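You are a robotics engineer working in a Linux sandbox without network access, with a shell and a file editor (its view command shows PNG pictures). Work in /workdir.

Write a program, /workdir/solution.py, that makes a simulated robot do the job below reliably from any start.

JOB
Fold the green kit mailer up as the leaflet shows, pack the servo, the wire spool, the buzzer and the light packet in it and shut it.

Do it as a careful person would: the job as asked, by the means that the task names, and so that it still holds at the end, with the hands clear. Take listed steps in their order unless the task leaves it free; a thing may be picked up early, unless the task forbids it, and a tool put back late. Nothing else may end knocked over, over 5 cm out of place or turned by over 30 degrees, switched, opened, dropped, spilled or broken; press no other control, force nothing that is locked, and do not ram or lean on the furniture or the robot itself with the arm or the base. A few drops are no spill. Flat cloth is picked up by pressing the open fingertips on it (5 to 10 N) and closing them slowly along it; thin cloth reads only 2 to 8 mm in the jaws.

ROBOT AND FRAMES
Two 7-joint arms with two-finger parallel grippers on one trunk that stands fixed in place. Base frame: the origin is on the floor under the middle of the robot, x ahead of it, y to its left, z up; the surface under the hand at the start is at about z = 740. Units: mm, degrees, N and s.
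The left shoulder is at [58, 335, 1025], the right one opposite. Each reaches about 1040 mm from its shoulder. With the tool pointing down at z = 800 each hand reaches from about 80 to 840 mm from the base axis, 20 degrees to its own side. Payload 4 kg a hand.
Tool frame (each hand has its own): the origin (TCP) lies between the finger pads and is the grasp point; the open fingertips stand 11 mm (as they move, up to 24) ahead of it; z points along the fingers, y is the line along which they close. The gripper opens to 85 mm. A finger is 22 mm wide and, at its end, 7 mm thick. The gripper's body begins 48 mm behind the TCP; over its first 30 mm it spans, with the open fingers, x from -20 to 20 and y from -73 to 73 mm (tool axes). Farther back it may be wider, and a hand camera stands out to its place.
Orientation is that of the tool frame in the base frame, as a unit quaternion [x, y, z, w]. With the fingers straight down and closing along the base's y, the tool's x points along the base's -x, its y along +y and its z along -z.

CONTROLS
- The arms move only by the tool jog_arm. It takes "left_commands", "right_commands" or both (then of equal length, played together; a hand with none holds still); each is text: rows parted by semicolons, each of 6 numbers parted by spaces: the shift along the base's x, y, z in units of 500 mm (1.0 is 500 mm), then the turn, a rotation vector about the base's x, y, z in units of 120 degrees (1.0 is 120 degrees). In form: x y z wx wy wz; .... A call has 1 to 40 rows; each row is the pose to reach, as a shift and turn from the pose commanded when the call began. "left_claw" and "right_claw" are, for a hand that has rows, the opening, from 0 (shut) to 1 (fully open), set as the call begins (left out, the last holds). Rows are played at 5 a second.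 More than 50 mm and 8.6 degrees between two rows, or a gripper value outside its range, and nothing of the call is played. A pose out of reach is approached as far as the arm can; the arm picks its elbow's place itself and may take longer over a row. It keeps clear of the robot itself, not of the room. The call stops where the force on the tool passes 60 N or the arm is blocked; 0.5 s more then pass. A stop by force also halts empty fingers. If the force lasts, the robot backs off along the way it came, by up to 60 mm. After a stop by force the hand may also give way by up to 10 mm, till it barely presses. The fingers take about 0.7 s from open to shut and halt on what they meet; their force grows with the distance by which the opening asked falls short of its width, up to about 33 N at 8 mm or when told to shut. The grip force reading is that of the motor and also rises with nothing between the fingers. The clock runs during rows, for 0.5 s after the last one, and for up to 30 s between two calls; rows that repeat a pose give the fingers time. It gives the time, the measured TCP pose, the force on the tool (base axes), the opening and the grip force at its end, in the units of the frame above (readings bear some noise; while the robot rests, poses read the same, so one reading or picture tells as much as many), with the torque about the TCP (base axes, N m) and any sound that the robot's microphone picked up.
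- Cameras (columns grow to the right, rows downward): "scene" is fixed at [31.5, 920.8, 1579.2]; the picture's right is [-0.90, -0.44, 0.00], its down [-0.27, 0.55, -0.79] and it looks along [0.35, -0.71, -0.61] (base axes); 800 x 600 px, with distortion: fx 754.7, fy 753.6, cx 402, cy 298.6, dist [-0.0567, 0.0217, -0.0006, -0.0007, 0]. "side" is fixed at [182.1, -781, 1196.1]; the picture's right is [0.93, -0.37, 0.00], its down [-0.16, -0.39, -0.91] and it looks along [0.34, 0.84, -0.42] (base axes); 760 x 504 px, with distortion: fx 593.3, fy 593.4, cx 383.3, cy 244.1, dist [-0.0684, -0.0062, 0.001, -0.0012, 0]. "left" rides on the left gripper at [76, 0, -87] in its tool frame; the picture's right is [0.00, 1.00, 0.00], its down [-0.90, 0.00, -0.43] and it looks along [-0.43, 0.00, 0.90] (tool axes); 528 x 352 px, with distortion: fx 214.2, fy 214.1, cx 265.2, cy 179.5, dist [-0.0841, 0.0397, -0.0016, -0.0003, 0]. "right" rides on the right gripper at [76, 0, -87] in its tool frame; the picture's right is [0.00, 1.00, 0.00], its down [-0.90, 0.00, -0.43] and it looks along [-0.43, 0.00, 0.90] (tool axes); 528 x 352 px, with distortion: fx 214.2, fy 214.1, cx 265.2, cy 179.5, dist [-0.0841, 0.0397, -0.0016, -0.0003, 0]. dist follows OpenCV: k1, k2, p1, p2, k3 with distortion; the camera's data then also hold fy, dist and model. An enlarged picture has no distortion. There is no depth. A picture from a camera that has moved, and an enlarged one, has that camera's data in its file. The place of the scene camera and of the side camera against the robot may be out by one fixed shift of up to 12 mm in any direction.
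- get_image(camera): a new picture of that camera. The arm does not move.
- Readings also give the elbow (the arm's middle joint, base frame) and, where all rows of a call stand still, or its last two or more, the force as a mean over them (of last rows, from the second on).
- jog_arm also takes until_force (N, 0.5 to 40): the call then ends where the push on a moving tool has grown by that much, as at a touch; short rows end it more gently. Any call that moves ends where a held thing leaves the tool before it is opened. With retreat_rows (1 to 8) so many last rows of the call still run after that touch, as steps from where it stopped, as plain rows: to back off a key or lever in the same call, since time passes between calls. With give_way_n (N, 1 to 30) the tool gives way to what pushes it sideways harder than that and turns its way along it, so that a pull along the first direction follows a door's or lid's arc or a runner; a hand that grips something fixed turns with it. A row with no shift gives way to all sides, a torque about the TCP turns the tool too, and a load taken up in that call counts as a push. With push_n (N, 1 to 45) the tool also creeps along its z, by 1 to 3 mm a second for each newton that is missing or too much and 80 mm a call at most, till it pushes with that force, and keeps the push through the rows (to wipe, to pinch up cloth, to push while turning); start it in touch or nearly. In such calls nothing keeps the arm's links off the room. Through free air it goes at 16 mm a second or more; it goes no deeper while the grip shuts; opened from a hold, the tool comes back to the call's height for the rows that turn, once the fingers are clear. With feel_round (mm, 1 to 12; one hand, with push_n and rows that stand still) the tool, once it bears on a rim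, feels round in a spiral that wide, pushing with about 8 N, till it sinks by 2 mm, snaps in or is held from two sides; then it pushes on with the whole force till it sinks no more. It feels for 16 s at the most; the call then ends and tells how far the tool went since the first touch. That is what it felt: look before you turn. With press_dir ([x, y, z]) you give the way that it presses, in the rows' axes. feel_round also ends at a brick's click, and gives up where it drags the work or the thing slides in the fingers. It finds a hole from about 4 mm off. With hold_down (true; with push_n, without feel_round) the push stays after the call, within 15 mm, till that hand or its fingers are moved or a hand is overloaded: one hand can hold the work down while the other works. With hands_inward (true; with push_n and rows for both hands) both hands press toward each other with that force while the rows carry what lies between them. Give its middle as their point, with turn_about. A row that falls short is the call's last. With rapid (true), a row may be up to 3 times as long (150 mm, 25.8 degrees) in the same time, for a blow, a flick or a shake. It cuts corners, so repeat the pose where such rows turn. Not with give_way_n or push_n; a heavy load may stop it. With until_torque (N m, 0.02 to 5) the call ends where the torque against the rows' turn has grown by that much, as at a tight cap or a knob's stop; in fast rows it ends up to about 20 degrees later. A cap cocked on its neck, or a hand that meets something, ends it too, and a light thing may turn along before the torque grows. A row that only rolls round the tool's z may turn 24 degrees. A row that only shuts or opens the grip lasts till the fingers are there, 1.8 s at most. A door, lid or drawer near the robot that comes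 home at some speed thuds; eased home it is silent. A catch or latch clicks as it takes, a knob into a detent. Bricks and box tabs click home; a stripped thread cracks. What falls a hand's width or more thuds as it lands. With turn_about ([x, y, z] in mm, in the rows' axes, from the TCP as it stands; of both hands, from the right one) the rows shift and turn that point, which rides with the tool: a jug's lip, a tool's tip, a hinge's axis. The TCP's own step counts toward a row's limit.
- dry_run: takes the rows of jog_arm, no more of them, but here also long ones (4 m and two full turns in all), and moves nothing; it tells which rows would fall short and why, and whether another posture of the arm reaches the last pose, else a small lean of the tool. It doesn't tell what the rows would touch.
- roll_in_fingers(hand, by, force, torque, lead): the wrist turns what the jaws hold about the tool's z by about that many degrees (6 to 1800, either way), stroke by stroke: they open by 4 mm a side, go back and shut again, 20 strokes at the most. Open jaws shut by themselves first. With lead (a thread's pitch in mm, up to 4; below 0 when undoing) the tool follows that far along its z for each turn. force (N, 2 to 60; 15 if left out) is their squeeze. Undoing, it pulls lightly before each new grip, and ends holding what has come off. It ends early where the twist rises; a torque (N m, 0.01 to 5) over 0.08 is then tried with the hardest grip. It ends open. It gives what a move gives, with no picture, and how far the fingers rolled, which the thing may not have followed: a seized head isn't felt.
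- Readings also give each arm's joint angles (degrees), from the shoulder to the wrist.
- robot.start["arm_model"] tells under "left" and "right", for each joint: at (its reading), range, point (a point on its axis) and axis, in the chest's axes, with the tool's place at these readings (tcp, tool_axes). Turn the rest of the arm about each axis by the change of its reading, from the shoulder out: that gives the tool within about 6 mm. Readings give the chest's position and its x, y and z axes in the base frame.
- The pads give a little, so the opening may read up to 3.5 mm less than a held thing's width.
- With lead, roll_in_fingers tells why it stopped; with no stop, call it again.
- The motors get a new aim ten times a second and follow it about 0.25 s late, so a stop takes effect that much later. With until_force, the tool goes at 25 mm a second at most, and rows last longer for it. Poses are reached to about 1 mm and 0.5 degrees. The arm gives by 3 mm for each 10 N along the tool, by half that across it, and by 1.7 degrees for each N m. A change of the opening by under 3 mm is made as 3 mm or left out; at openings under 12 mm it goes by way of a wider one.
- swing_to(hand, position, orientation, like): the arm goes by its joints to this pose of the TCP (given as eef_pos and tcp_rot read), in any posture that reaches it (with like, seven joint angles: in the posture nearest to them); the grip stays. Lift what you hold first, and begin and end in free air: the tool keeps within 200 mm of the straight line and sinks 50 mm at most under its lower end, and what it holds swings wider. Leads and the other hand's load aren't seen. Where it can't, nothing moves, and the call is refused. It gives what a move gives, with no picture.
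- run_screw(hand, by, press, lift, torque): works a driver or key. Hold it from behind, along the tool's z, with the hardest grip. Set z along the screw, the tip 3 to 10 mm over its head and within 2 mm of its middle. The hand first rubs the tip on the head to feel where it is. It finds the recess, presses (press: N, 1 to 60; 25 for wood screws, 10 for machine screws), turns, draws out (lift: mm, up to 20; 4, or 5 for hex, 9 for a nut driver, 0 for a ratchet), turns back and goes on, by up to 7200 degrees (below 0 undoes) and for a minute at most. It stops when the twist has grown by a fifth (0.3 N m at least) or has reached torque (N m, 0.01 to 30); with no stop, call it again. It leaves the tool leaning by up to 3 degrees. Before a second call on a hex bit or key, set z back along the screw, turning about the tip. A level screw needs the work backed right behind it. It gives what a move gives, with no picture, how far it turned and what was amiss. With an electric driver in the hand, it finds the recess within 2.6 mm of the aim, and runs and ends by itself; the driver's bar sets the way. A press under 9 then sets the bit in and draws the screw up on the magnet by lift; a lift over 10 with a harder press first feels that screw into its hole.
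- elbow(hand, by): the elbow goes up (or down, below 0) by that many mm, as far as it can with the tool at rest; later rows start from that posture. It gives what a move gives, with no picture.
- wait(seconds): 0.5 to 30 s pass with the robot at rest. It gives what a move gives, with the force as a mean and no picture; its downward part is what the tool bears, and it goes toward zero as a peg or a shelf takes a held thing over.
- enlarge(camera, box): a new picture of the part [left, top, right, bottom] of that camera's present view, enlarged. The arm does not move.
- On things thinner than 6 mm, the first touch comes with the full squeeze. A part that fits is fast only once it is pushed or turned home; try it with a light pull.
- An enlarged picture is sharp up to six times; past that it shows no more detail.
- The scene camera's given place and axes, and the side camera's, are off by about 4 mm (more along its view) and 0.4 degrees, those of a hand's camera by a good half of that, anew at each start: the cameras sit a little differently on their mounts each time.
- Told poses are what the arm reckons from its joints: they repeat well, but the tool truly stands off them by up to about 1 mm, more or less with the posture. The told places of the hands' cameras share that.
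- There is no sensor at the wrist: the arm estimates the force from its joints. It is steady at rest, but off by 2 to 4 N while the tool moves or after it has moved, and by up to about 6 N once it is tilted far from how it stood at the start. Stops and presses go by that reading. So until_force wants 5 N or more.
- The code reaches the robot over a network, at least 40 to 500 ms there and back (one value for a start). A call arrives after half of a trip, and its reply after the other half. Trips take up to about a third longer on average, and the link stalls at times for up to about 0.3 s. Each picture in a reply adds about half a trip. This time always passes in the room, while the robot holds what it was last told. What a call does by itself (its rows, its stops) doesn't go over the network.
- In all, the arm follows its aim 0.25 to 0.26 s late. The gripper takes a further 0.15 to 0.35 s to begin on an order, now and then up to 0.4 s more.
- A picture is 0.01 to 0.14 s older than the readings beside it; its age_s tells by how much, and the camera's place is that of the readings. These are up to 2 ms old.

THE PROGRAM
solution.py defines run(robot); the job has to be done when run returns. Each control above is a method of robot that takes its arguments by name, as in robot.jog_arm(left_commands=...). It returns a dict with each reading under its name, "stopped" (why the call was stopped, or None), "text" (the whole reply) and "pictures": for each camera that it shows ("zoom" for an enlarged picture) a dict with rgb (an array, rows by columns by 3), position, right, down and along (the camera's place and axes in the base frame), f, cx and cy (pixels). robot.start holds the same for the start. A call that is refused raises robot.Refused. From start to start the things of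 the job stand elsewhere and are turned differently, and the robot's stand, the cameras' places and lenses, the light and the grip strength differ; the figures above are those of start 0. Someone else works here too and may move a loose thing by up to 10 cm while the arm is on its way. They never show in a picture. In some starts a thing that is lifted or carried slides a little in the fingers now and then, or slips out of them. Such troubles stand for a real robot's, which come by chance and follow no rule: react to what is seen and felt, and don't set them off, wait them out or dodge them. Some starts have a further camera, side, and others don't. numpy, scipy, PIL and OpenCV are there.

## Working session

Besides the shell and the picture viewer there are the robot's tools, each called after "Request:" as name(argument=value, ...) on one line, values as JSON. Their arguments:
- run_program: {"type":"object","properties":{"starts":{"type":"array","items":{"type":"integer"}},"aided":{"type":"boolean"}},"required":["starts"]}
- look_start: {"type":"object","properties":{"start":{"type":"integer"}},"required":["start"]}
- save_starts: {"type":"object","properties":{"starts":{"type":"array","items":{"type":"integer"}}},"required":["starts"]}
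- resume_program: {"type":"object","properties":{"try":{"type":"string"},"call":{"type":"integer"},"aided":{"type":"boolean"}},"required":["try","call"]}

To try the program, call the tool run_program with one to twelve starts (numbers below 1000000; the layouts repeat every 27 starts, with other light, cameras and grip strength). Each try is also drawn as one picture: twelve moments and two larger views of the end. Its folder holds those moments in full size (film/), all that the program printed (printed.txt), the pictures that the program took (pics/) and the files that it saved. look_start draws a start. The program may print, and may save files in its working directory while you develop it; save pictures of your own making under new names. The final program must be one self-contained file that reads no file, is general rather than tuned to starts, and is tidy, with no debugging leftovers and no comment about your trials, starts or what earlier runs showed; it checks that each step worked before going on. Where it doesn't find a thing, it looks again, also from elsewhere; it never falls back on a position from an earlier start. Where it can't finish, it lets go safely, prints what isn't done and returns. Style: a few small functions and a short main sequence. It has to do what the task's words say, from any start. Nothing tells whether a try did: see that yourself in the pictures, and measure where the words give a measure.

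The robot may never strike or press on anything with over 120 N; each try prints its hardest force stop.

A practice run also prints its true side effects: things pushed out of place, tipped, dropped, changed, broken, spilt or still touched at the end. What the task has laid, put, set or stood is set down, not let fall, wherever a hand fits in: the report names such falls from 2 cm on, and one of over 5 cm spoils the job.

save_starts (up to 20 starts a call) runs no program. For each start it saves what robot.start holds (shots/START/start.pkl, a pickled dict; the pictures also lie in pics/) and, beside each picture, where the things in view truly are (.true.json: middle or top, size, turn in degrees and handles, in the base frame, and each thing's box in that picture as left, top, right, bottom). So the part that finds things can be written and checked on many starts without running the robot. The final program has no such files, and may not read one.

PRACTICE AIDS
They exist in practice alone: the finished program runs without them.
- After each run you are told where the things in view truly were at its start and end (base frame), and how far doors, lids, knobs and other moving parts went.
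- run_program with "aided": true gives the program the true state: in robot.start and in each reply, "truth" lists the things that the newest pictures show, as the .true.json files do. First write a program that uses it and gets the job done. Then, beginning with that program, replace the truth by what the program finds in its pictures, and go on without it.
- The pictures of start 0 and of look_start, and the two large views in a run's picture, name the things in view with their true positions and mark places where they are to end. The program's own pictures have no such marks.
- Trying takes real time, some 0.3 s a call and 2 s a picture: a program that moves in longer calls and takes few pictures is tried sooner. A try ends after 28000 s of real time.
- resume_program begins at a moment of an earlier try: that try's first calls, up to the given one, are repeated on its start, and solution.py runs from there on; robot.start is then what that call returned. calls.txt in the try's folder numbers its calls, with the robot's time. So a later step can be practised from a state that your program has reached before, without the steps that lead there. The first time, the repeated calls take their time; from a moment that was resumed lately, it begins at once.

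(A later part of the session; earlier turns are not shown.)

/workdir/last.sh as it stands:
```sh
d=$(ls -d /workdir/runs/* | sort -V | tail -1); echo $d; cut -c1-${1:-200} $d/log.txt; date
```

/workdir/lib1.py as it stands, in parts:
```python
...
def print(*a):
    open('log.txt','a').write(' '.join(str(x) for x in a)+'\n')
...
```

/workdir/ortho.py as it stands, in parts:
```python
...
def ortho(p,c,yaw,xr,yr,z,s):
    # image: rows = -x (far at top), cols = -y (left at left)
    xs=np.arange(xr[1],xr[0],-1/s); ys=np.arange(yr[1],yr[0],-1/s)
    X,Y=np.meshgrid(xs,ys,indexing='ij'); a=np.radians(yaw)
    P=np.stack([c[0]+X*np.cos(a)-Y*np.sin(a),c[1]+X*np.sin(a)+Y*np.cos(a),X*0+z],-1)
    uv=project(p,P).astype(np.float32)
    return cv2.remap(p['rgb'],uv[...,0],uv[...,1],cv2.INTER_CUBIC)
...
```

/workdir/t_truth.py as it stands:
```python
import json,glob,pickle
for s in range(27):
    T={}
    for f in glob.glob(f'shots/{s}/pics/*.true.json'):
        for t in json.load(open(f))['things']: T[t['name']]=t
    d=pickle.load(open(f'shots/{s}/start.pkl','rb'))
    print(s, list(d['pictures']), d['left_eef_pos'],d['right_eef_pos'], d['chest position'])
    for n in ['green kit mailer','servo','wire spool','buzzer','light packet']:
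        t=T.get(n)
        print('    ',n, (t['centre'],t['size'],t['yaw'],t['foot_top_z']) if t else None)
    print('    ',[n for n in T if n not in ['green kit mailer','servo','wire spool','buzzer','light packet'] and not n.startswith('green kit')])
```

View /workdir/runs/004_start0/top.png

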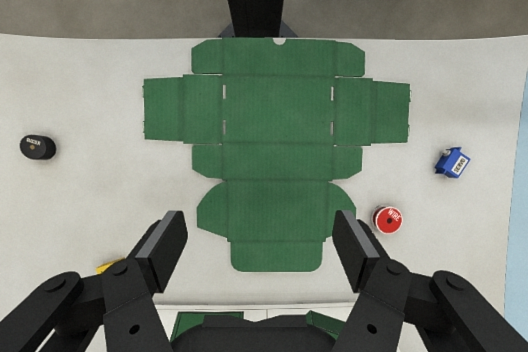

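View /workdir/runs/004_start0/lf.png

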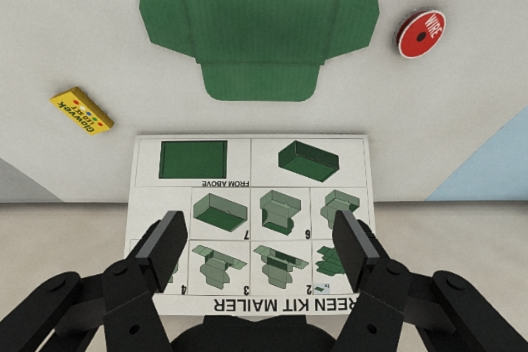

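View /workdir/runs/003_start0/leaf.png

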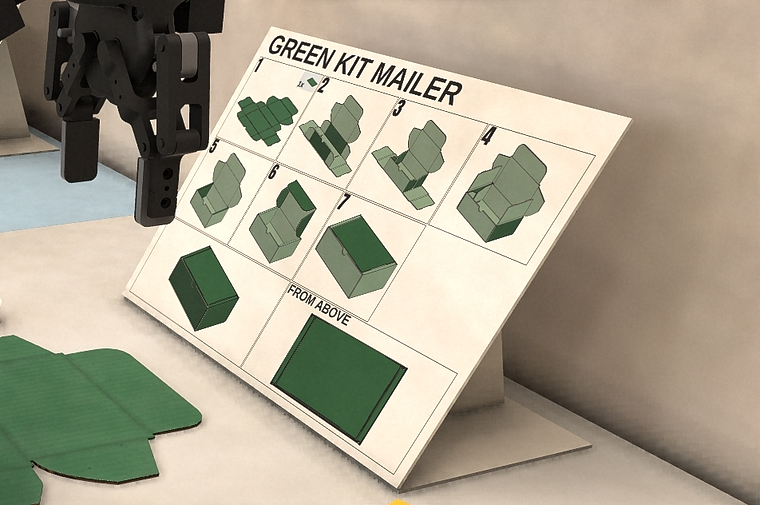

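```bash
cd /workdir; for r in 010 011 013 014; do echo == $r; (cat runs/${r}_start0/log.txt 2>/dev/null || cat runs/${r}_start0/printed.txt) | cut -c1-130 | head -42; done
```

```text
== 010
3.7 l [30.4 -0.2  7.8] F[0.5 0.1 0.3] j[ 10  62 -41  78  25  69 129] r [-141.1  -25.    12. ] F[-0.1  0.6 -1.1] j[ 36  43 -34 113 
5.4 l [30.2 -0.7 -6.5] F[-1.3  5.5 22.4] j[ 10  63 -41  78  26  67 129]
   T  box [407.0, 42.0, 741.0] yaw -1.0 tilt 0
6.6 r [-136.8  -25.4    0.5] F[-0.1  0.1  0.1] j[ 36  44 -33 113  41  35  83]
8.7 r [-128.9  -25.3    0.3] F[-8.6  1.   2.2] j[ 35  45 -34 112  40  36  85]
   T  box [408.0, 42.0, 741.0] yaw -1.0 tilt 0
10.0 l [31.3 -1.3 -6.8] F[ 0.4  3.3 20.5] j[ 10  63 -41  78  26  67 129] r [-128.8  -25.3    0.3] F[-8.5  1.1  2.2] j[ 35  45 -34 
11.5 r [-128.6  -25.8    5.1] F[-6.5 -0.4 -1. ] j[ 34  44 -34 111  40  37  86]
   T a6 box [409.0, 42.0, 742.0] yaw -1.0 tilt 0; FW 4
13.6 r [-127.   -25.9   14.9] F[-8.2 -1.1 -1.3] j[ 33  44 -35 111  38  39  87]
   T a15 box [409.0, 41.0, 744.0] yaw -1.0 tilt 2; BW 2; FW 8
15.8 r [-123.   -26.6   29.9] F[-12.8  -2.2  -1.6] j[ 32  42 -37 110  37  41  89]
   T a30 box [411.0, 41.0, 747.0] yaw -1.0 tilt 5; BW 5; FW 12; ROW 1; LOW 1
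17.8 r [-96.4 -23.7  46.4] F[-0.   0.2 -1.5] j[ 29  42 -38 107  36  44  92]
   T a45 box [414.0, 41.0, 741.0] yaw 0.0 tilt 0; FW 11
   T released box [414.0, 41.0, 741.0] yaw -1.0 tilt 0; FW 11
21.9 r [-101.8  -24.4   34.7] F[-0.   1.1 -1.4] j[ 30  42 -37 108  38  42  90]
   T push 60 box [413.0, 41.0, 741.0] yaw -1.0 tilt 0; FW 11
   T released box [413.0, 41.0, 741.0] yaw -1.0 tilt 0; FW 11
25.3 r [-87.2 -25.   34.6] F[-1.8  1.1  0. ] j[ 28  43 -38 107  38  43  92]
   T push 75 box [413.0, 41.0, 741.0] yaw -1.0 tilt 0; FW 11
   T released box [413.0, 41.0, 741.0] yaw -1.0 tilt 0; FW 11
28.9 r [-70.6 -24.7  35.4] F[-0.7 -0.2 -0.7] j[ 28  44 -37 105  37  44  95]
   T push 90 box [413.0, 41.0, 741.0] yaw -1.0 tilt 0; FW 11
   T released box [413.0, 41.0, 741.0] yaw -1.0 tilt 0; FW 11
41.3 l [34.9 -1.5 -6.9] F[ 5.1  0.8 18.2] j[ 11  63 -40  78  26  67 129] r [-150.1  -25.    35.2] F[ 1.8  0.5 -1.4] j[ 36  40 -36 
   T 10s box [413.0, 41.0, 741.0] yaw -1.0 tilt 0; FW 11
44.1 r [-58.4 -25.   39.5] F[-0.4  0.7  1.5] j[ 57  36 -10 116  53  30  68]
   T push 105 box [413.0, 41.0, 741.0] yaw -1.0 tilt 0; FW 11
   T released box [413.0, 41.0, 741.0] yaw -1.0 tilt 0; FW 11
48.0 r [-47.2 -24.9  35.3] F[-2.1  0.6  0.3] j[ 56  36  -9 116  54  30  69]
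   T push 120 box [413.0, 41.0, 741.0] yaw -1.0 tilt 0; FW 11
   T released box [412.0, 41.0, 741.0] yaw -1.0 tilt 0; FW 11
60.3 l [34.4 -1.4 -6.9] F[ 4.3  0.8 18.4] j[ 11  63 -40  78  26  67 129] r [-149.8  -24.8   35.1] F[0.5 0.1 0.3] j[ 70  34  -9 122
   T 10s box [412.0, 41.0, 741.0] yaw -1.0 tilt 0; FW 11
63.0 r [-37.5 -25.2  27.5] F[-0.8 -0.6  0.1] j[ 55  38  -8 115  54  28  69]
   T push 135 box [412.0, 41.0, 741.0] yaw -1.0 tilt 0; FW 11
   T push box [412.0, 41.0, 741.0] yaw -1.0 tilt 0; FW 11
   T released box [412.0, 41.0, 741.0] yaw -1.0 tilt 0; FW 11
   T end box [412.0, 41.0, 741.0] yaw -1.0 tilt 0; FW 11
== 011
3.7 l [ -5.1 -25.7  19.3] F[ 0.2 -0.5  0.4] j[ 12  62 -42  76  22  72 128] r [-140.9  -24.9   12. ] F[-0.7 -0.1 -0.7] j[ 36  43 -3
5.4 l [ -5.9 -24.9   6.9] F[-0.8  6.  25.5] j[ 13  63 -42  77  22  71 128]
   T  box [407.0, 42.0, 741.0] yaw -1.0 tilt 0
6.7 r [-137.1  -25.5    0.1] F[-0.5 -0.1  0.3] j[ 37  44 -32 113  41  35  82]
8.7 r [-129.   -25.2    0.5] F[-8.6  0.   1.4] j[ 35  45 -33 112  40  36  85]
   T  box [408.0, 42.0, 741.0] yaw -1.0 tilt 0
10.1 l [ -4.9 -25.4   6.8] F[ 0.5  5.  25.1] j[ 13  63 -42  77  22  70 128] r [-128.9  -25.2    0.5] F[-8.7  0.   1.4] j[ 35  45 -
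11.5 r [-128.9  -25.5    5.4] F[-7.3  0.9 -1.2] j[ 34  44 -34 112  40  37  85]
   T a6 box [409.0, 42.0, 741.0] yaw -1.0 tilt 0; FW 4
13.6 r [-127.   -25.4   15. ] F[-7.6 -0.4 -2.4] j[ 34  43 -35 111  39  38  86]
   T a15 box [409.0, 42.0, 741.0] yaw -1.0 tilt 0
15.8 r [-114.5  -25.1   32. ] F[-1.1 -0.7 -1.4] j[ 32  42 -36 110  37  41  88]
   T a30 box [409.0, 42.0, 741.0] yaw -1.0 tilt 0
17.8 r [-105.8  -25.1   44.7] F[-0.3 -0.3 -2. ] j[ 30  41 -38 108  36  43  91]
   T a45 box [409.0, 42.0, 741.0] yaw -1.0 tilt 0
   T released box [409.0, 42.0, 741.0] yaw -1.0 tilt 0
21.7 l [ 31.8 -25.4   6.8] F[-7.7  9.6 43.5] j[ 13  67 -41  67  23  77 131]
24.0 r [-102.4  -24.7   35. ] F[-0.   1.  -0.7] j[ 30  42 -37 108  37  42  90]
   T push 60 box [409.0, 42.0, 741.0] yaw -1.0 tilt 0
   T released box [409.0, 41.0, 741.0] yaw -1.0 tilt 0
27.4 r [-87.7 -24.8  34.8] F[-0.1 -0.1  0.9] j[ 29  43 -37 107  36  43  93]
   T push 75 box [409.0, 41.0, 741.0] yaw -1.0 tilt 0
   T released box [409.0, 41.0, 741.0] yaw -1.0 tilt 0
31.8 r [-70.3 -24.5  35.4] F[ 0.1  0.4 -1.1] j[ 27  44 -37 104  37  44  95]
   T push 90 box [410.0, 41.0, 741.0] yaw -1.0 tilt 0
   T released box [410.0, 41.0, 741.0] yaw -1.0 tilt 0
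44.1 l [ 32.3 -26.4   6.7] F[-6.6  8.1 42.9] j[ 13  67 -42  67  23  77 131] r [-150.   -24.9   35.1] F[ 0.8  1.8 -0.5] j[ 35  40 -
   T 10s box [410.0, 41.0, 741.0] yaw -1.0 tilt 0
46.9 r [-58.8 -24.9  39.1] F[0.8 0.4 0.5] j[ 56  36 -10 116  53  30  69]
   T push 105 box [410.0, 41.0, 741.0] yaw -1.0 tilt 0
   T released box [410.0, 41.0, 741.0] yaw -1.0 tilt 0
50.9 r [-47.  -24.7  35.1] F[-0.1  0.5  1.6] j[ 55  37  -9 115  53  30  70]
   T push 120 box [410.0, 41.0, 741.0] yaw -1.0 tilt 0
   T released box [410.0, 40.0, 741.0] yaw -1.0 tilt 0
63.2 l [ 32.9 -26.9   6.7] F[-5.7  7.  42.3] j[ 13  66 -42  67  23  77 131] r [-149.9  -25.4   34.8] F[-1.2  0.9  0.3] j[ 70  34  
   T 10s box [410.0, 40.0, 741.0] yaw -1.0 tilt 0
65.8 r [-38.5 -25.   27.4] F[-0.7  0.5  0.2] j[ 54  38 -10 115  55  29  69]
   T push 135 box [410.0, 40.0, 741.0] yaw -1.0 tilt 0
   T push box [410.0, 40.0, 741.0] yaw -1.0 tilt 0
   T released box [410.0, 40.0, 741.0] yaw -1.0 tilt 0
   T end box [410.0, 40.0, 741.0] yaw -1.0 tilt 0
== 013
   T start box [388.0, 41.0, 741.0] yaw -1.0 tilt 0; FW 71
109.4 l [ 41.5 -23.6   6.8] F[-5.5  9.3 40.7] j[ 12  67 -44  70  25  76 129]
113.1 r [-33.7 -25.1  31.9] F[-3.2  0.1  2.7] j[ 71  38   1 121  72  29  43]
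   T push 135 box [389.0, 41.0, 741.0] yaw -1.0 tilt 0; FW 133
116.7 r [-101.3  -24.9   28.9] F[-0.6 -0.5  1.8] j[ 79  38  -2 124  69  33  34]
   T rel box [389.0, 41.0, 741.0] yaw -1.0 tilt 0; FW 74
120.2 r [-33.3 -24.6  31.7] F[-2.7  0.9  3.3] j[ 70  38   0 121  72  30  42]
   T push 135 box [389.0, 40.0, 741.0] yaw -1.0 tilt 0; FW 133
141.1 l [ 42.5 -24.8   6.8] F[-4.3  7.9 39.9] j[ 12  67 -44  70  25  76 129] r [-33.2 -25.1  31.7] F[-1.5  0.   3.5] j[ 70  38   0
144.8 r [-101.4  -24.9   29.1] F[0.3 1.  0.3] j[ 79  38  -1 124  69  33  35]
   T rel box [390.0, 40.0, 741.0] yaw -1.0 tilt 0; FW 79
148.3 r [-33.1 -24.8  31.5] F[-2.  -1.1  2.2] j[ 70  38   1 121  72  29  42]
   T push 135 box [390.0, 39.0, 741.0] yaw -1.0 tilt 0; FW 133
151.9 r [-100.9  -24.7   28.8] F[ 0.  -0.3  0.7] j[ 79  38  -1 124  69  33  35]
   T rel box [390.0, 39.0, 741.0] yaw -1.0 tilt 0; FW 79
155.8 r [-26.9 -24.4  29.1] F[-2.5 -0.1  5.5] j[ 70  39   1 120  72  29  43] stops so far: 1, the hardest at 60 N stopped in row 1
   T push 150 box [394.0, 40.0, 741.0] yaw -2.0 tilt 0; FW 137; RFE -6; LFE -6
159.9 r [-101.6  -24.8   27.7] F[0.2 0.4 1.7] j[ 78  38  -2 124  70  33  35] stops so far: 1, the hardest at 60 N
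   T rel box [404.0, 39.0, 741.0] yaw -1.0 tilt 0; FW 80; RFE -1; LFE -1
164.2 r [ -2.2 -24.3  22.1] F[-5.5 -1.7  6.8] j[ 67  40   2 119  74  27  44] stops so far: 1, the hardest at 60 N
   T push 165 box [426.0, 38.0, 741.0] yaw -1.0 tilt 0; FW 136; RFE -3; LFE -3
168.6 r [-101.6  -25.    27.2] F[-0.5  0.7  1.5] j[ 78  38  -2 124  70  33  34] stops so far: 1, the hardest at 60 N
   T rel box [426.0, 38.0, 741.0] yaw -1.0 tilt 0; FW 80; RFE -1; LFE -1
173.0 r [  1.7 -24.4  14.4] F[-2.4  1.6  8.1] j[ 67  42   3 119  77  26  42] stops so far: 1, the hardest at 60 N
   T push 175 box [439.0, 38.0, 741.0] yaw -1.0 tilt 0; FW 134; RFE -1; LFE -1
   T push box [439.0, 38.0, 741.0] yaw -1.0 tilt 0; FW 134; RFE -1; LFE -1
178.4 r [-101.   -24.8   27.6] F[ 0.2 -0.3  0.7] j[ 78  38  -2 124  70  33  35] stops so far: 1, the hardest at 60 N
   T rel box [444.0, 38.0, 741.0] yaw -1.0 tilt 0; FW 80; RFE -1; LFE -1
182.8 r [ -0.8 -24.9  11.5] F[-3.2  0.7  3.5] j[ 67  42   3 119  76  26  42] stops so far: 1, the hardest at 60 N
   T push 175 box [451.0, 37.0, 741.0] yaw 0.0 tilt 0; FW 100; RFE -1; LFE -1
193.7 l [ 44.2 -26.    7.4] F[ 1.3 -0.5  2.8] j[ 12  67 -44  70  25  76 129] r [ -0.9 -25.   11.5] F[-3.2  1.   3.1] j[ 67  42   3
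   T push box [451.0, 37.0, 741.0] yaw 0.0 tilt 0; FW 100; RFE -1; LFE -1
198.9 r [-101.4  -25.7   27. ] F[-0.7  0.1  1.4] j[ 78  38  -2 124  70  33  34] stops so far: 1, the hardest at 60 N
   T rel box [452.0, 37.0, 741.0] yaw 0.0 tilt 0; FW 80; RFE -1; LFE -1
229.8 l [ 44.  -26.    7.4] F[ 1.1 -0.3  3. ] j[ 12  67 -44  70  25  76 129] r [-101.5  -25.5   27. ] F[-0.8  0.   1.3] j[ 78  38 
   T  box [452.0, 37.0, 741.0] yaw 0.0 tilt 0; FW 80; RFE -1; LFE -1
260.6 l [ 43.9 -26.    7.4] F[ 0.9 -0.4  3.2] j[ 12  67 -44  70  25  76 129] r [-101.5  -25.5   27. ] F[-0.8 -0.   1.2] j[ 78  38 
   T  box [452.0, 37.0, 741.0] yaw 0.0 tilt 0; FW 80; RFE -1; LFE -1
== 014
   T s box [429.0, 40.0, 742.0] yaw -1.0 tilt 0
12.9 l [ 15.2 -29.5   6.3] F[ 1.2  6.  24.7] j[ 13  66 -44  70  26  74 128]
   T  box [429.0, 40.0, 741.0] yaw -1.0 tilt 0
   T A6 box [429.0, 40.0, 741.0] yaw -1.0 tilt 0
18.2 r [-130.5  -30.3    0.1] F[-10.1   0.6   1.2] j[ 32  45 -34 111  40  37  88]
19.7 r [-128.9  -30.9   10.6] F[-8.7 -0.9 -3.2] j[ 31  44 -35 110  39  39  89]
   T  box [430.0, 40.0, 741.0] yaw -1.0 tilt 0; FW 10
    t 19.7 lift 10.5 panel 10.9 tilt 0 [-8.7 -0.9 -3.2]
    t 21.0 lift 10.6 panel 10.9 tilt 0 [-8.6 -0.9 -3.2]
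    t 23.4 lift 10.8 panel 11.2 tilt 0 [-8.  -1.2 -3.3]
    t 26.9 lift 10.9 panel 11.2 tilt 0 [-7.3 -1.5 -3.4]
   T A9 box [430.0, 40.0, 741.0] yaw -1.0 tilt 0
39.5 r [-128.4  -30.6    0.3] F[-13.7  -0.5   2.5] j[ 31  46 -35 110  41  37  88]
41.0 r [-127.6  -30.7   10.6] F[-11.5  -0.   -3.5] j[ 30  45 -36 110  39  39  90]
   T  box [432.0, 39.0, 741.0] yaw -1.0 tilt 0; FW 10
    t 41.0 lift 10.3 panel 10.4 tilt 0 [-11.5  -0.   -3.5]
    t 42.3 lift 10.4 panel 10.5 tilt 0 [-11.5  -0.2  -3.5]
    t 44.7 lift 10.4 panel 10.5 tilt 0 [-11.4  -0.2  -3.5]
    t 48.0 lift 10.4 panel 10.5 tilt 0 [-11.3  -0.3  -3.5]
   T B3_6 box [433.0, 39.0, 741.0] yaw -1.0 tilt 0
62.7 r [-76.6 -31.  -11.4] F[-9.7 -1.6  2.4] j[ 44  43 -10 107  17  30  24]
64.2 r [-75.5 -31.1  -0.8] F[-10.1  -1.5  -2.1] j[ 43  42 -10 107  17  32  24]
   T  box [432.0, 39.0, 741.0] yaw -1.0 tilt 0; FW 10
    t 64.2 lift 10.6 panel 10.5 tilt 0 [-10.1  -1.5  -2.1]
    t 65.6 lift 10.6 panel 10.5 tilt 0 [-10.   -1.6  -2.1]
    t 68.0 lift 10.6 panel 10.5 tilt 0 [-10.   -1.6  -2.1]
    t 71.4 lift 10.6 panel 10.5 tilt 0 [-9.9 -1.6 -2.1]
   T B3_9 box [432.0, 39.0, 741.0] yaw -1.0 tilt 0
83.9 r [-76.4 -30.5 -11.3] F[-12.1  -1.2   2.8] j[ 43  44 -10 107  18  30  24]
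85.5 r [-74.7 -30.7  -0.4] F[-12.5   0.6  -0.5] j[ 43  42 -11 107  17  32  24]
   T  box [432.0, 39.0, 741.0] yaw -1.0 tilt 0; FW 10
    t 85.5 lift 10.9 panel 10.9 tilt 0 [-12.5   0.6  -0.5]
    t 86.9 lift 10.9 panel 10.9 tilt 0 [-12.3   0.6  -0.6]
    t 89.3 lift 10.9 panel 10.9 tilt 0 [-12.2   0.5  -0.6]
    t 92.7 lift 10.9 panel 10.9 tilt 0 [-12.    0.4  -0.6]
   T B12_6 box [432.0, 38.0, 741.0] yaw -1.0 tilt 0
105.8 r [-71.4 -28.4  -0.5] F[-5.7  0.6  7.5] j[ 56  40   1 114  26  21   9]
107.3 r [-67.2 -30.2   8.7] F[ 1.   0.7 -0.5] j[ 57  39   2 114  26  22  10]
   T  box [427.0, 36.0, 741.0] yaw -1.0 tilt 0
    t 107.3 lift 9.2 panel 0.0 tilt 0 [ 1.   0.7 -0.5]
    t 108.6 lift 8.7 panel 0.0 tilt 0 [ 0.9  0.6 -0.5]
    t 111.1 lift 8.8 panel 0.0 tilt 0 [ 1.   0.6 -0.5]
```

```bash
cd /workdir; python3 - <<'E'
import pickle,json,glob,numpy as np,cv2
from ortho import *
s=pickle.load(open('shots/24/start.pkl','rb'))
print([k for k in s.keys()])
for h in ('left','right'):
    m=s['arm_model'][h]; print(h, json.dumps(m)[:1500])
ims=[]
for n in range(27):
    s=pickle.load(open(f'shots/{n}/start.pkl','rb'))
    im=ortho(s['pictures']['scene'],(0,0),0,(100,900),(-750,750),740,0.2)
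    im=im.copy(); cv2.putText(im,str(n),(3,14),0,0.5,(255,0,255),1); ims.append(im)
ims.append(ims[0]*0)
cv2.imwrite('pics/o.png',np.vstack([np.hstack(ims[i:i+4]) for i in range(0,28,4)])[:,:,::-1])
E
```

```text
['stopped', 'text', 'time_s', 'left_eef_pos', 'left_tcp_rot', 'left_force', 'left_torque', 'left_finger_gap', 'left_grip_force', 'left_joint angles', 'left_elbow', 'right_eef_pos', 'right_tcp_rot', 'right_force', 'right_torque', 'right_finger_gap', 'right_grip_force', 'right_joint angles', 'right_elbow', 'chest position', 'chest axes', 'pictures', 'arm_model']
left {"at": [-12.5, 27.0, -39.86, 88.53, 17.9, 70.99, 149.9], "range": [[-175.0, 175.0], [-126.0, 126.0], [-175.0, 175.0], [2.0, 145.0], [-175.0, 175.0], [-117.0, 117.0], [-175.0, 175.0]], "point": [[60.0, 330.0, -128.4], [58.8, 335.2, 0.0], [150.7, 362.1, 187.4], [241.5, 377.3, 376.7], [409.4, 272.7, 310.8], [495.9, 222.2, 276.3], [495.8, 222.0, 108.8]], "axis": [[0.0, 0.0, -1.0], [-0.2164, 0.9763, 0.0], [0.4433, 0.0983, 0.891], [0.3914, 0.873, -0.291], [0.8175, -0.4751, -0.3255], [0.5023, 0.8647, -0.0004], [0.0, -0.0005, -1.0]], "slides": [false, false, false, false, false, false, false], "tcp": [495.8, 221.9, -33.2], "tool_axes": [[-1.0, 0.0009, 0.0], [0.0009, 1.0, -0.0005], [0.0, -0.0005, -1.0]]}
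right {"at": [-14.2, 33.11, -50.06, 86.64, 26.04, 72.5, 140.81], "range": [[-175.0, 175.0], [-126.0, 126.0], [-175.0, 175.0], [2.0, 145.0], [-175.0, 175.0], [-117.0, 117.0], [-175.0, 175.0]], "point": [[60.0, -330.0, -128.4], [58.7, -335.2, 0.0], [168.5, -369.6, 176.2], [277.0, -392.8, 355.1], [428.1, -262.2, 295.1], [506.3, -198.3, 263.2], [506.1, -198.1, 95.7]], "axis": [[0.0, 0.0, 1.0], [0.2453, 0.9695, 0.0], [-0.5295, 0.134, -0.8377], [-0.4652, 0.7799, 0.4188], [-0.7392, -0.6025, 0.301], [-0.6318, 0.7752, 0.0001], [0.0002, 0.0001, 1.0]], "slides": [false, false, false, false, false, false, false], "tcp": [506.1, -198.2, -46.3], "tool_axes": [[-1.0, 0.0002, 0.0002], [0.0002, 1.0, -0.0001], [-0.0002, -0.0001, -1.0]]}
```

View /workdir/pics/o.png

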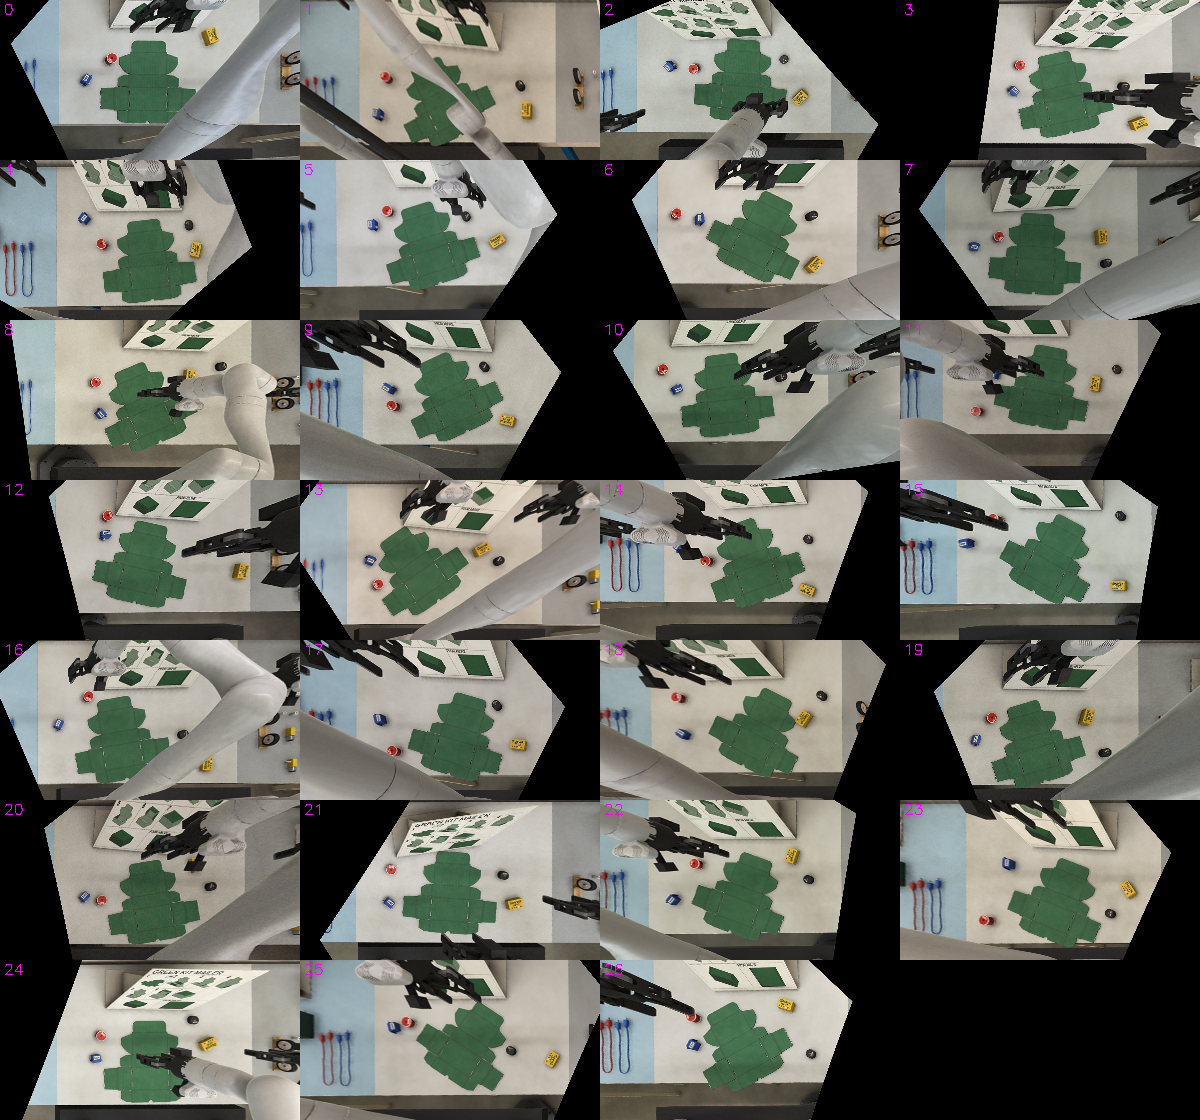

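```bash
cd /workdir; python3 t_truth.py | grep -A5 '^24 '; cat > lib2.py <<'E'
import numpy as np, cv2, pickle, json
from scipy.spatial.transform import Rotation as Rot
np.set_printoptions(suppress=True,linewidth=200)
def print(*a):
    open('log.txt','a').write(' '.join(str(x) for x in a)+'\n')
DOWN=Rot.from_quat([0,1,0,0]); TABLE=740.; TIP=24.
def sv(n,p):
    cv2.imwrite(n+'.png',p['rgb'][:,:,::-1]); pickle.dump(p,open(n+'.pkl','wb'))
def project(p,P):
    d=np.asarray(P,float)-np.array(p['position']); z=d@np.array(p['along']); x=d@np.array(p['right'])/z; y=d@np.array(p['down'])/z
    if p.get('dist') is not None:
        k1,k2,p1,p2,k3=p['dist']; r2=x*x+y*y; g=1+k1*r2+k2*r2**2+k3*r2**3
        x,y=x*g+2*p1*x*y+p2*(r2+2*x*x), y*g+p1*(r2+2*y*y)+2*p2*x*y
    return np.stack([p['f']*x+p['cx'],p.get('fy',p['f'])*y+p['cy']],-1)
def V(*a): return np.array(a,float)
def sin(a): return np.sin(np.radians(a))
def cos(a): return np.cos(np.radians(a))
def rz(a): return Rot.from_euler('z',a,degrees=True)
class Hand:
    """pose = (u, w, z, yaw, lean, tilt): closed fingertip in the box frame, w toward the hand's own side"""
    def __init__(s,rig,name):
        s.rig=rig; s.name=name; s.side=1 if name=='left' else -1; s.yaw=0; s.sync()
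        j7=rig.last[name+'_joint angles'][6]
        if j7<20 and s.yaw<60: s.yaw+=0
    def read(s):
        return np.array(s.rig.last[s.name+'_eef_pos'],float),Rot.from_quat(s.rig.last[s.name+'_tcp_rot'])
    def sync(s): s.cmd=s.read()
    def turn(s,q): return Rot.from_euler('zyx',[s.side*q[3],q[5],-s.side*q[4]],degrees=True)
    def tool(s,q):
        R=s.rig.F*s.turn(q)*DOWN
        return s.rig.F.apply([q[0],s.side*q[1],q[2]])+s.rig.c-R.apply([0,0,TIP]),R
    def pose(s,true=False):
        p,R=s.read() if true else s.cmd
        t=s.rig.F.inv().apply(p+R.apply([0,0,TIP])-s.rig.c)
        yaw,tilt,lean=(s.rig.F.inv()*R*DOWN.inv()).as_euler('zyx',degrees=True)
        yaw=s.yaw+(s.side*yaw-s.yaw+180)%360-180
        return V(t[0],s.side*t[1],t[2],yaw,-s.side*lean,tilt)
    def axes(s,q):
        """tool x,y,z in the hand's mirrored box frame"""
        return (Rot.from_euler('zyx',[q[3],q[5],-q[4]],degrees=True)*DOWN).as_matrix().T
    def force(s):
        f=s.rig.F.inv().apply(s.rig.last.get(s.name+'_mean force',s.rig.last[s.name+'_force'])); return f*[1,s.side,1]
    def rows(s,way,step):
        p=s.pose(); out=[]
        for w in way:
            q=np.r_[w,p[len(w):]].astype(float); d=q-p
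            n=max(1,int(np.ceil(max(np.linalg.norm(d[:3])/step,np.abs(d[3:]).sum()/8)-1e-6)))
            out+=[p+d*k/n for k in range(1,n+1)]; p=q
        return out
    def go(s,*way,claw=None,**kw): return s.rig.go({s:(way,claw)},**kw)
class Rig:
    def __init__(s,robot):
        s.r=robot; s.last=robot.start; s.frame((400,0),0)
        s.L=Hand(s,'left'); s.R=Hand(s,'right'); s.cams=dict(robot.start.get('pictures',{})); s.n=0; s.ang={}; s.items={}
    def frame(s,c,yaw): s.c=V(c[0],c[1],TABLE); s.F=rz(yaw)
    def go(s,moves,step=35,log=False,**kw):
        P={h:h.rows(w,step) for h,(w,c) in moves.items()}
        n=max(map(len,P.values()))
        for v in P.values(): v+=[v[-1]]*(n-len(v))
        for i in range(0,n,40):
            a={}
            for h,v in P.items():
                p0,R0=h.cmd
                a[h.name+'_commands']=';'.join(' '.join('%.5f'%x for x in np.r_[(p-p0)/500,np.degrees((R*R0.inv()).as_rotvec())/120]) for p,R in map(h.tool,v[i:i+40]))
                if moves[h][1] is not None: a[h.name+'_claw']=moves[h][1]/85
            s.last=s.r.jog_arm(**a,**kw)
            for h,v in P.items():
                q=v[i:i+40][-1]; h.cmd=h.tool(q); h.yaw=q[3]
                e=h.pose(True)-h.pose()
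                if s.last['stopped'] or kw.get('push_n'): h.sync()
                elif (np.linalg.norm(e[:3])>3 or np.abs(e[3:]).max()>2) and np.linalg.norm(h.force())<7:
                    print('   SHORT',h.name,np.round(e,1)); log=True
                    if 'short' in s.last['text']: h.sync()
            if s.last['stopped']: log=True; break
        if log: s.show(P)
        return s.last
    def show(s,hs=None):
        extra=[l for l in s.last['text'].split('\n') if not l.startswith(('left_','right_','chest','time_s')) and 'joints allow' not in l and 'stops so far' not in l]
        print('%.0f'%s.last['time_s'],*['%s %s F%s g%.0f j%s'%(h.name[0],' '.join('%.1f'%x if i<3 else '%.0f'%x for i,x in enumerate(h.pose(True))),np.round(h.force()).astype(int),s.last[h.name+'_finger_gap'],np.round(s.last[h.name+'_joint angles']).astype(int)) for h in hs or (s.L,s.R)],*[e[:200] for e in extra])
    def wait(s,t=0.5): s.last=s.r.wait(seconds=t)
    def snap(s,name=None,cam='side',at=(40,0,40),half=230):
        p=s.cams.get(cam)
        if cam in ('left','right') or p is None:
            r=s.r.get_image(camera=cam); pic=r['pictures'][cam]; s.cams[cam]=pic
        if cam not in ('left','right'):
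            p=s.cams[cam]; P=s.F.apply(at)+s.c; u,v=project(p,P); w=half*p['f']/np.linalg.norm(P-p['position']); H,W=p['rgb'].shape[:2]
            r=s.r.enlarge(camera=cam,box=[int(max(0,u-w)),int(max(0,v-w*H/W)),int(min(W,u+w)),int(min(H,v+w*H/W))]); pic=r['pictures']['zoom']
        s.n+=1; sv('s%02d_%s'%(s.n,name or ''),pic); s.truth(name,r)
    def truth(s,name='',r=None):
        o=[]
        for t in (r or s.last).get('truth') or []:
            n=t['name']
            if n=='green kit mailer': s.box=t; o.insert(0,'box %s yaw %s tilt %s'%(t['centre'],t['yaw']+90,t['tilt']))
            elif n.startswith('green') and 'now' in t:
                k=''.join(w[0] for w in n.split()[3:]).upper(); s.ang[k]=t['now']
                if abs(t['now'])>0.5: o.append('%s %.0f'%(k,t['now']))
            elif 'centre' in t: s.items[n]=t
        print('   T',name,'; '.join(o))
    def reframe(s): s.frame(s.box['centre'],s.box['yaw']+90)
E
cat > steps.py <<'E'
HIGH=150
def travel(h,q,claw=None,z=HIGH,log=False):
    p=h.pose(); q=np.r_[q,p[len(q):]]
    z=max(z,q[2])
    h.go(V(p[0],p[1],max(z,p[2])),np.r_[q[:2],z,q[3:]],q,claw=claw,log=log)
def hold(h,u,w,yaw=0,lean=0,tilt=0,gap=0,depth=11,bias=(0,0),z=HIGH):
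    q=V(u,w,0,yaw,lean,tilt); X,Y,Z=h.axes(q)
    P=V(u,w,2.7+abs(X[2])*11+abs(Y[2])*(5+gap/2))+Z*short(gap)
    travel(h,np.r_[P-Z*70,q[3:]],claw=gap,z=z)
    d=V(bias[0],bias[1],-depth)+V(Z[0],Z[1],0)*depth*0.55
    h.go(P-Z*12,P-Z*2,P+d/2,P+d,P+d,log=True)
def short(gap): return 13*(gap/85)**2.3
def back_off(h,d=70,claw=None):
    p=h.pose(True); Z=h.axes(p)[2]; h.go(p[:3]-Z*6,p[:3]-Z*d,claw=claw)
def straighten(b,x,y,yaw):
    hs=(b.L,b.R)
    b.go({h:([V(0,150,120,0,0,0),V(0,150,15)],0) for h in hs})
    b.go({h:([V(0,150,4),V(0,150,-3),V(0,150,-3)],0) for h in hs},log=True)
    d=b.F.inv().apply(V(x,y,TABLE)-b.c); a=yaw-b.F.as_rotvec(degrees=True)[2]
    n=int(max(abs(a)/3,np.linalg.norm(d)/15))+1
    def at(h,t):
        p=d*t+rz(a*t).apply([0,150*h.side,0]); return V(p[0],p[1]*h.side,-3,h.side*a*t)
    b.go({h:([at(h,k/n) for k in range(1,n+1)]+[at(h,1)],0) for h in hs},log=True)
    b.go({h:([at(h,1)+[0,0,10,0],at(h,1)+[0,0,150,0]],0) for h in hs})
    b.truth('straight'); b.reframe()
def front_at(th,r,w,q=(0,0,0),h=None):
    X=h.axes(np.r_[0,0,0,q])[0]
    return np.r_[V(-56.5-r*cos(th)-1.4*sin(th),w,1.4+r*sin(th)-1.4*cos(th))+X*11,q]
def front(b,pre=10):
    L,R=b.L,b.R; w=32
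    travel(R,V(-137,w,60,0,0,0),claw=0)
    hold(L,12,-w,tilt=22,bias=(-3,0))
    R.go(V(-137,w,12),V(-137,w,4),V(-137,w,-2),V(-137,w,-2),log=True)
    z0=R.pose(True)[2]-0.5
    at=lambda th,r: V(-67.5-r*cos(th),w,z0+r*sin(th))
    R.go(at(0,68),at(0,63-pre),at(0,63-pre),step=4,log=True); b.truth('preload')
    R.go(*[at(t,63-pre*(1-t/150))+V(0,0,pre*sin(t)*0.) for t in (6,13,20,28,36,44)],log=True); b.truth('lifted')
    R.go(at(36,58),at(28,60),at(22,64),at(20,72),log=True); b.truth('rest')
def run(robot):
    b=Rig(robot); b.truth('start'); b.reframe()
    b.snap('s',at=(-60,0,30),half=250)
    straighten(b,XE+142,0,0)
    front(b); b.snap('f1',at=(-60,0,30),half=200)
XE=180
E
cat lib2.py steps.py > solution.py
```

```text
24 ['scene', 'right', 'left', 'side'] [495.7, 221.8, 991.5] [506.0, -198.3, 978.4] [-0.1, -0.1, 1024.8]
     green kit mailer ([317.0, 10.0, 741.0], [196.0, 113.0, 3.0], -89.0, [740.0, 743.0])
     servo ([415.0, 286.0, 749.0], [54.0, 43.0, 19.0], 97.0, [740.0, 759.0])
     wire spool ([531.0, 265.0, 750.0], [48.0, 48.0, 20.0], -140.0, [740.0, 760.0])
     buzzer ([606.0, -196.0, 748.0], [42.0, 42.0, 17.0], 93.0, [740.0, 757.0])
     light packet ([487.0, -267.0, 749.0], [70.0, 45.0, 18.0], 116.0, [740.0, 758.0])
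```

Request:
run_program(starts=[24], aided=true)

```text
start 24: the program ran to its end; ended at 23 s after 13 calls; force stops 0; side effects: kit mailer is still touched; picture: runs/016_start24/film.png
truly, at the start (base frame, mm): green kit mailer middle [317.0, 10.0, 741.0], turned -89.0 degrees; servo middle [415.0, 286.0, 749.0], turned 97.0 degrees; green kit mailer inside top [321.0, 11.0, 743.0], turned -89.0 degrees; wire spool middle [531.0, 265.0, 750.0], turned -140.0 degrees; buzzer middle [606.0, -196.0, 748.0], turned 93.0 degrees; light packet middle [487.0, -267.0, 749.0], turned 116.0 degrees; green kit mailer right lid wing middle [493.0, -97.0, 741.0], turned to 0.0 degrees (shut 90.0, open 0.0); green kit mailer left lid wing middle [490.0, 123.0, 741.0], turned to 0.0 degrees (shut 90.0, open 0.0); green kit mailer right back ear middle [405.0, -108.0, 741.0], turned to 0.0 degrees (shut 90.0, open 0.0); green kit mailer left back ear middle [402.0, 132.0, 741.0], turned to 0.0 degrees (shut 90.0, open 0.0); green kit mailer right inner wall middle [319.0, -189.0, 741.0], turned to 0.0 degrees (shut 90.0, open 0.0); green kit mailer right wall top middle [319.0, -154.0, 741.0], turned to 0.0 degrees (shut 90.0, open 0.0); green kit mailer left inner wall middle [314.0, 210.0, 741.0], turned to 0.0 degrees (shut 90.0, open 0.0); green kit mailer right outer wall middle [318.0, -120.0, 741.0], turned to -0.0 degrees (shut 90.0, open 0.0); green kit mailer left wall top middle [314.0, 175.0, 741.0], turned to 0.0 degrees (shut 90.0, open 0.0); green kit mailer lid middle [491.0, 13.0, 741.0], turned to -0.0 degrees (shut 90.0, open 0.0)
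truly, at the end (base frame, mm): green kit mailer middle [324.0, 2.0, 741.0], turned -90.0 degrees; servo middle [415.0, 286.0, 749.0], turned 97.0 degrees; green kit mailer inside top [328.0, 2.0, 743.0], turned -90.0 degrees; wire spool middle [531.0, 265.0, 750.0], turned -140.0 degrees; buzzer middle [606.0, -196.0, 748.0], turned 93.0 degrees; light packet middle [487.0, -267.0, 749.0], turned 116.0 degrees; green kit mailer front wall middle [236.0, 2.0, 742.0], turned to 0.1 degrees (shut 90.0, open 0.0); green kit mailer back wall middle [412.0, 2.0, 742.0], turned to 0.1 degrees (shut 90.0, open 0.0); green kit mailer right outer wall middle [324.0, -128.0, 742.0], turned to 0.4 degrees (shut 90.0, open 0.0); green kit mailer right front ear middle [237.0, -118.0, 742.0], turned to 0.0 degrees (shut 90.0, open 0.0); green kit mailer right back ear middle [411.0, -117.0, 742.0], turned to 0.3 degrees (shut 90.0, open 0.0); green kit mailer right wall top middle [324.0, -163.0, 742.0], turned to 0.7 degrees (shut 90.0, open 0.0); green kit mailer lid middle [498.0, 3.0, 742.0], turned to -0.1 degrees (shut 90.0, open 0.0); green kit mailer left front ear middle [237.0, 122.0, 742.0], turned to 0.0 degrees (shut 90.0, open 0.0); green kit mailer left outer wall middle [323.0, 132.0, 741.0], turned to 0.0 degrees (shut 90.0, open 0.0); green kit mailer right inner wall middle [324.0, -197.0, 743.0], turned to -0.0 degrees (shut 90.0, open 0.0)
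truly, parts that move: green kit mailer right lid wing turns from 90 (shut) to 0 (open) degrees: 0 at the start, 0 to 0 on the way, 0 at the end; green kit mailer left lid wing turns from 90 (shut) to 0 (open) degrees: 0 at the start, 0 to 0 on the way, 0 at the end; green kit mailer right back ear turns from 90 (shut) to 0 (open) degrees: 0 at the start, 0 to 0.3 on the way, 0.3 at the end; green kit mailer left back ear turns from 90 (shut) to 0 (open) degrees: 0 at the start, 0 to 0 on the way, 0 at the end; green kit mailer right inner wall turns from 90 (shut) to 0 (open) degrees: 0 at the start, 0 to 0 on the way, -0 at the end; green kit mailer right wall top turns from 90 (shut) to 0 (open) degrees: 0 at the start, 0 to 0.7 on the way, 0.7 at the end; green kit mailer left inner wall turns from 90 (shut) to 0 (open) degrees: 0 at the start, 0 to 0 on the way, -0 at the end; green kit mailer right outer wall turns from 90 (shut) to 0 (open) degrees: -0 at the start, -0.1 to 0.4 on the way, 0.4 at the end
```

```bash
cd /workdir; ./last.sh
```

```text
/workdir/runs/016_start24
   T start box [317.0, 10.0, 741.0] yaw 1.0 tilt 0
   T s box [317.0, 10.0, 741.0] yaw 1.0 tilt 0
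5 l 0.1 149.8 2.1 0 -0 -0 F[-2  1 15] g0 j[ 17  35 -22 132  40  19 105] r 0.2 149.7 2.5 0 0 -0 F[-1  1 14] g0 j[ 14  38 -30 129  48  24  96]
6 l 5.8 142.9 2.1 -1 -1 0 F[-4  6 15] g0 j[ 17  36 -23 130  40  22 106] r 2.4 155.9 2.2 1 0 -0 F[-4 -6 12] g0 j[ 13  37 -30 130  49  24  97]
   T straight box [320.0, 3.0, 742.0] yaw 0.0 tilt 0; RWT 1; LWT 1
15 l 11.1 -32.7 6.0 0 0 21 F[ 2  3 22] g0 j[ 21  58 -38  87  18  59 120]
17 r -137.5 32.8 -0.3 0 -0 -0 F[0 1 7] g0 j[ 46  38 -31 129  49  25  64]
19 r -128.1 32.6 0.0 -0 -0 1 F[-16   0   6] g0 j[ 42  39 -32 127  48  26  67]
   T preload box [322.0, 3.0, 741.0] yaw 0.0 tilt 0; RWT 1
21 r -107.5 31.6 38.3 0 -0 -0 F[-2 -2 -3] g0 j[ 34  35 -40 125  42  34  75]
   T lifted box [324.0, 2.0, 741.0] yaw 0.0 tilt 0; RWT 1
22 r -134.7 31.6 24.1 0 -0 -0 F[-1 -3 -1] g0 j[ 41  36 -36 127  44  30  68]
   T rest box [324.0, 2.0, 741.0] yaw 0.0 tilt 0; RWT 1
   T f1 box [324.0, 2.0, 741.0] yaw 0.0 tilt 0; RWT 1
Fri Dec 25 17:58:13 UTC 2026
```

```bash
cd /workdir; cat runs/016*/calls.txt | cut -c1-100; python3 - <<'E'
import re
s=open('steps.py').read()
s=s[:s.index('def run(robot)')]+'''def run(robot):
    b=Rig(robot); b.snap('s',at=(-60,0,30),half=250); b.frame((320,3),0)
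    L,R=b.L,b.R; w=32; z0=-0.8; pre=10
    at=lambda th,r: V(-67.5-r*cos(th),w,z0+r*sin(th))
    R.go(at(0,68),at(0,63-pre),at(0,63-pre),step=4,log=True); b.truth('preload')
    b.snap('p',at=(-120,-32,8),half=45)
    for t in (3,6,9,12,15,18,22,26,30):
        R.go(at(t,63-pre),log=True); b.truth(str(t))
        if t in (6,12,18): b.snap('p',at=(-120,-32,12),half=45)
'''
open('steps.py','w').write(s)
E
cat lib2.py steps.py > solution.py
```

```text
1 0.2 s enlarge
2 3.2 s jog_arm
3 4.6 s jog_arm
4 5.7 s jog_arm
5 7.5 s jog_arm
6 10.4 s jog_arm
7 13.3 s jog_arm
8 15.2 s jog_arm
9 17.0 s jog_arm
10 18.9 s jog_arm
11 20.9 s jog_arm
12 22.4 s jog_arm
13 22.6 s enlarge
```

Request:
resume_program(try="016_start24", call=9, aided=true)

```text
start 24: the program ran to its end; ended at 30 s after 16 calls; force stops 0; side effects: kit mailer is still touched; picture: runs/017_start24/film.png
truly, at the start (base frame, mm): green kit mailer middle [317.0, 10.0, 741.0], turned -89.0 degrees; servo middle [415.0, 286.0, 749.0], turned 97.0 degrees; green kit mailer inside top [321.0, 11.0, 743.0], turned -89.0 degrees; wire spool middle [531.0, 265.0, 750.0], turned -140.0 degrees; buzzer middle [606.0, -196.0, 748.0], turned 93.0 degrees; light packet middle [487.0, -267.0, 749.0], turned 116.0 degrees; green kit mailer right lid wing middle [493.0, -97.0, 741.0], turned to 0.0 degrees (shut 90.0, open 0.0); green kit mailer left lid wing middle [490.0, 123.0, 741.0], turned to 0.0 degrees (shut 90.0, open 0.0); green kit mailer right back ear middle [405.0, -108.0, 741.0], turned to 0.0 degrees (shut 90.0, open 0.0); green kit mailer left back ear middle [402.0, 132.0, 741.0], turned to 0.0 degrees (shut 90.0, open 0.0); green kit mailer right inner wall middle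 [319.0, -189.0, 741.0], turned to 0.0 degrees (shut 90.0, open 0.0); green kit mailer right wall top middle [319.0, -154.0, 741.0], turned to 0.0 degrees (shut 90.0, open 0.0); green kit mailer left inner wall middle [314.0, 210.0, 741.0], turned to 0.0 degrees (shut 90.0, open 0.0); green kit mailer right outer wall middle [318.0, -120.0, 741.0], turned to -0.0 degrees (shut 90.0, open 0.0); green kit mailer left wall top middle [314.0, 175.0, 741.0], turned to 0.0 degrees (shut 90.0, open 0.0); green kit mailer lid middle [491.0, 13.0, 741.0], turned to -0.0 degrees (shut 90.0, open 0.0)
truly, at the end (base frame, mm): green kit mailer middle [325.0, 2.0, 741.0], turned -90.0 degrees; servo middle [415.0, 286.0, 749.0], turned 97.0 degrees; green kit mailer inside top [329.0, 2.0, 743.0], turned -90.0 degrees; wire spool middle [531.0, 265.0, 750.0], turned -140.0 degrees; buzzer middle [606.0, -196.0, 748.0], turned 93.0 degrees; light packet middle [487.0, -267.0, 749.0], turned 116.0 degrees; green kit mailer front wall middle [237.0, 2.0, 742.0], turned to 0.0 degrees (shut 90.0, open 0.0); green kit mailer back wall middle [413.0, 2.0, 742.0], turned to 0.1 degrees (shut 90.0, open 0.0); green kit mailer right outer wall middle [325.0, -128.0, 742.0], turned to 0.2 degrees (shut 90.0, open 0.0); green kit mailer right front ear middle [239.0, -118.0, 742.0], turned to 0.0 degrees (shut 90.0, open 0.0); green kit mailer right back ear middle [412.0, -118.0, 742.0], turned to 0.2 degrees (shut 90.0, open 0.0); green kit mailer right wall top middle [325.0, -163.0, 742.0], turned to 0.7 degrees (shut 90.0, open 0.0); green kit mailer left front ear middle [238.0, 122.0, 742.0], turned to 0.0 degrees (shut 90.0, open 0.0); green kit mailer lid middle [500.0, 2.0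, 742.0], turned to -0.1 degrees (shut 90.0, open 0.0); green kit mailer left outer wall middle [325.0, 132.0, 742.0], turned to 0.1 degrees (shut 90.0, open 0.0); green kit mailer right inner wall middle [325.0, -197.0, 742.0], turned to -0.0 degrees (shut 90.0, open 0.0)
truly, parts that move: green kit mailer right lid wing turns from 90 (shut) to 0 (open) degrees: 0 at the start, 0 to 0 on the way, 0 at the end; green kit mailer left lid wing turns from 90 (shut) to 0 (open) degrees: 0 at the start, 0 to 0 on the way, 0 at the end; green kit mailer right back ear turns from 90 (shut) to 0 (open) degrees: 0 at the start, 0 to 0.2 on the way, 0.2 at the end; green kit mailer left back ear turns from 90 (shut) to 0 (open) degrees: 0 at the start, 0 to 0 on the way, 0 at the end; green kit mailer right inner wall turns from 90 (shut) to 0 (open) degrees: 0 at the start, 0 to 0 on the way, -0 at the end; green kit mailer right wall top turns from 90 (shut) to 0 (open) degrees: 0 at the start, 0 to 0.7 on the way, 0.7 at the end; green kit mailer left inner wall turns from 90 (shut) to 0 (open) degrees: 0 at the start, 0 to 0 on the way, -0 at the end; green kit mailer right outer wall turns from 90 (shut) to 0 (open) degrees: -0 at the start, -0.1 to 0.2 on the way, 0.2 at the end
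```

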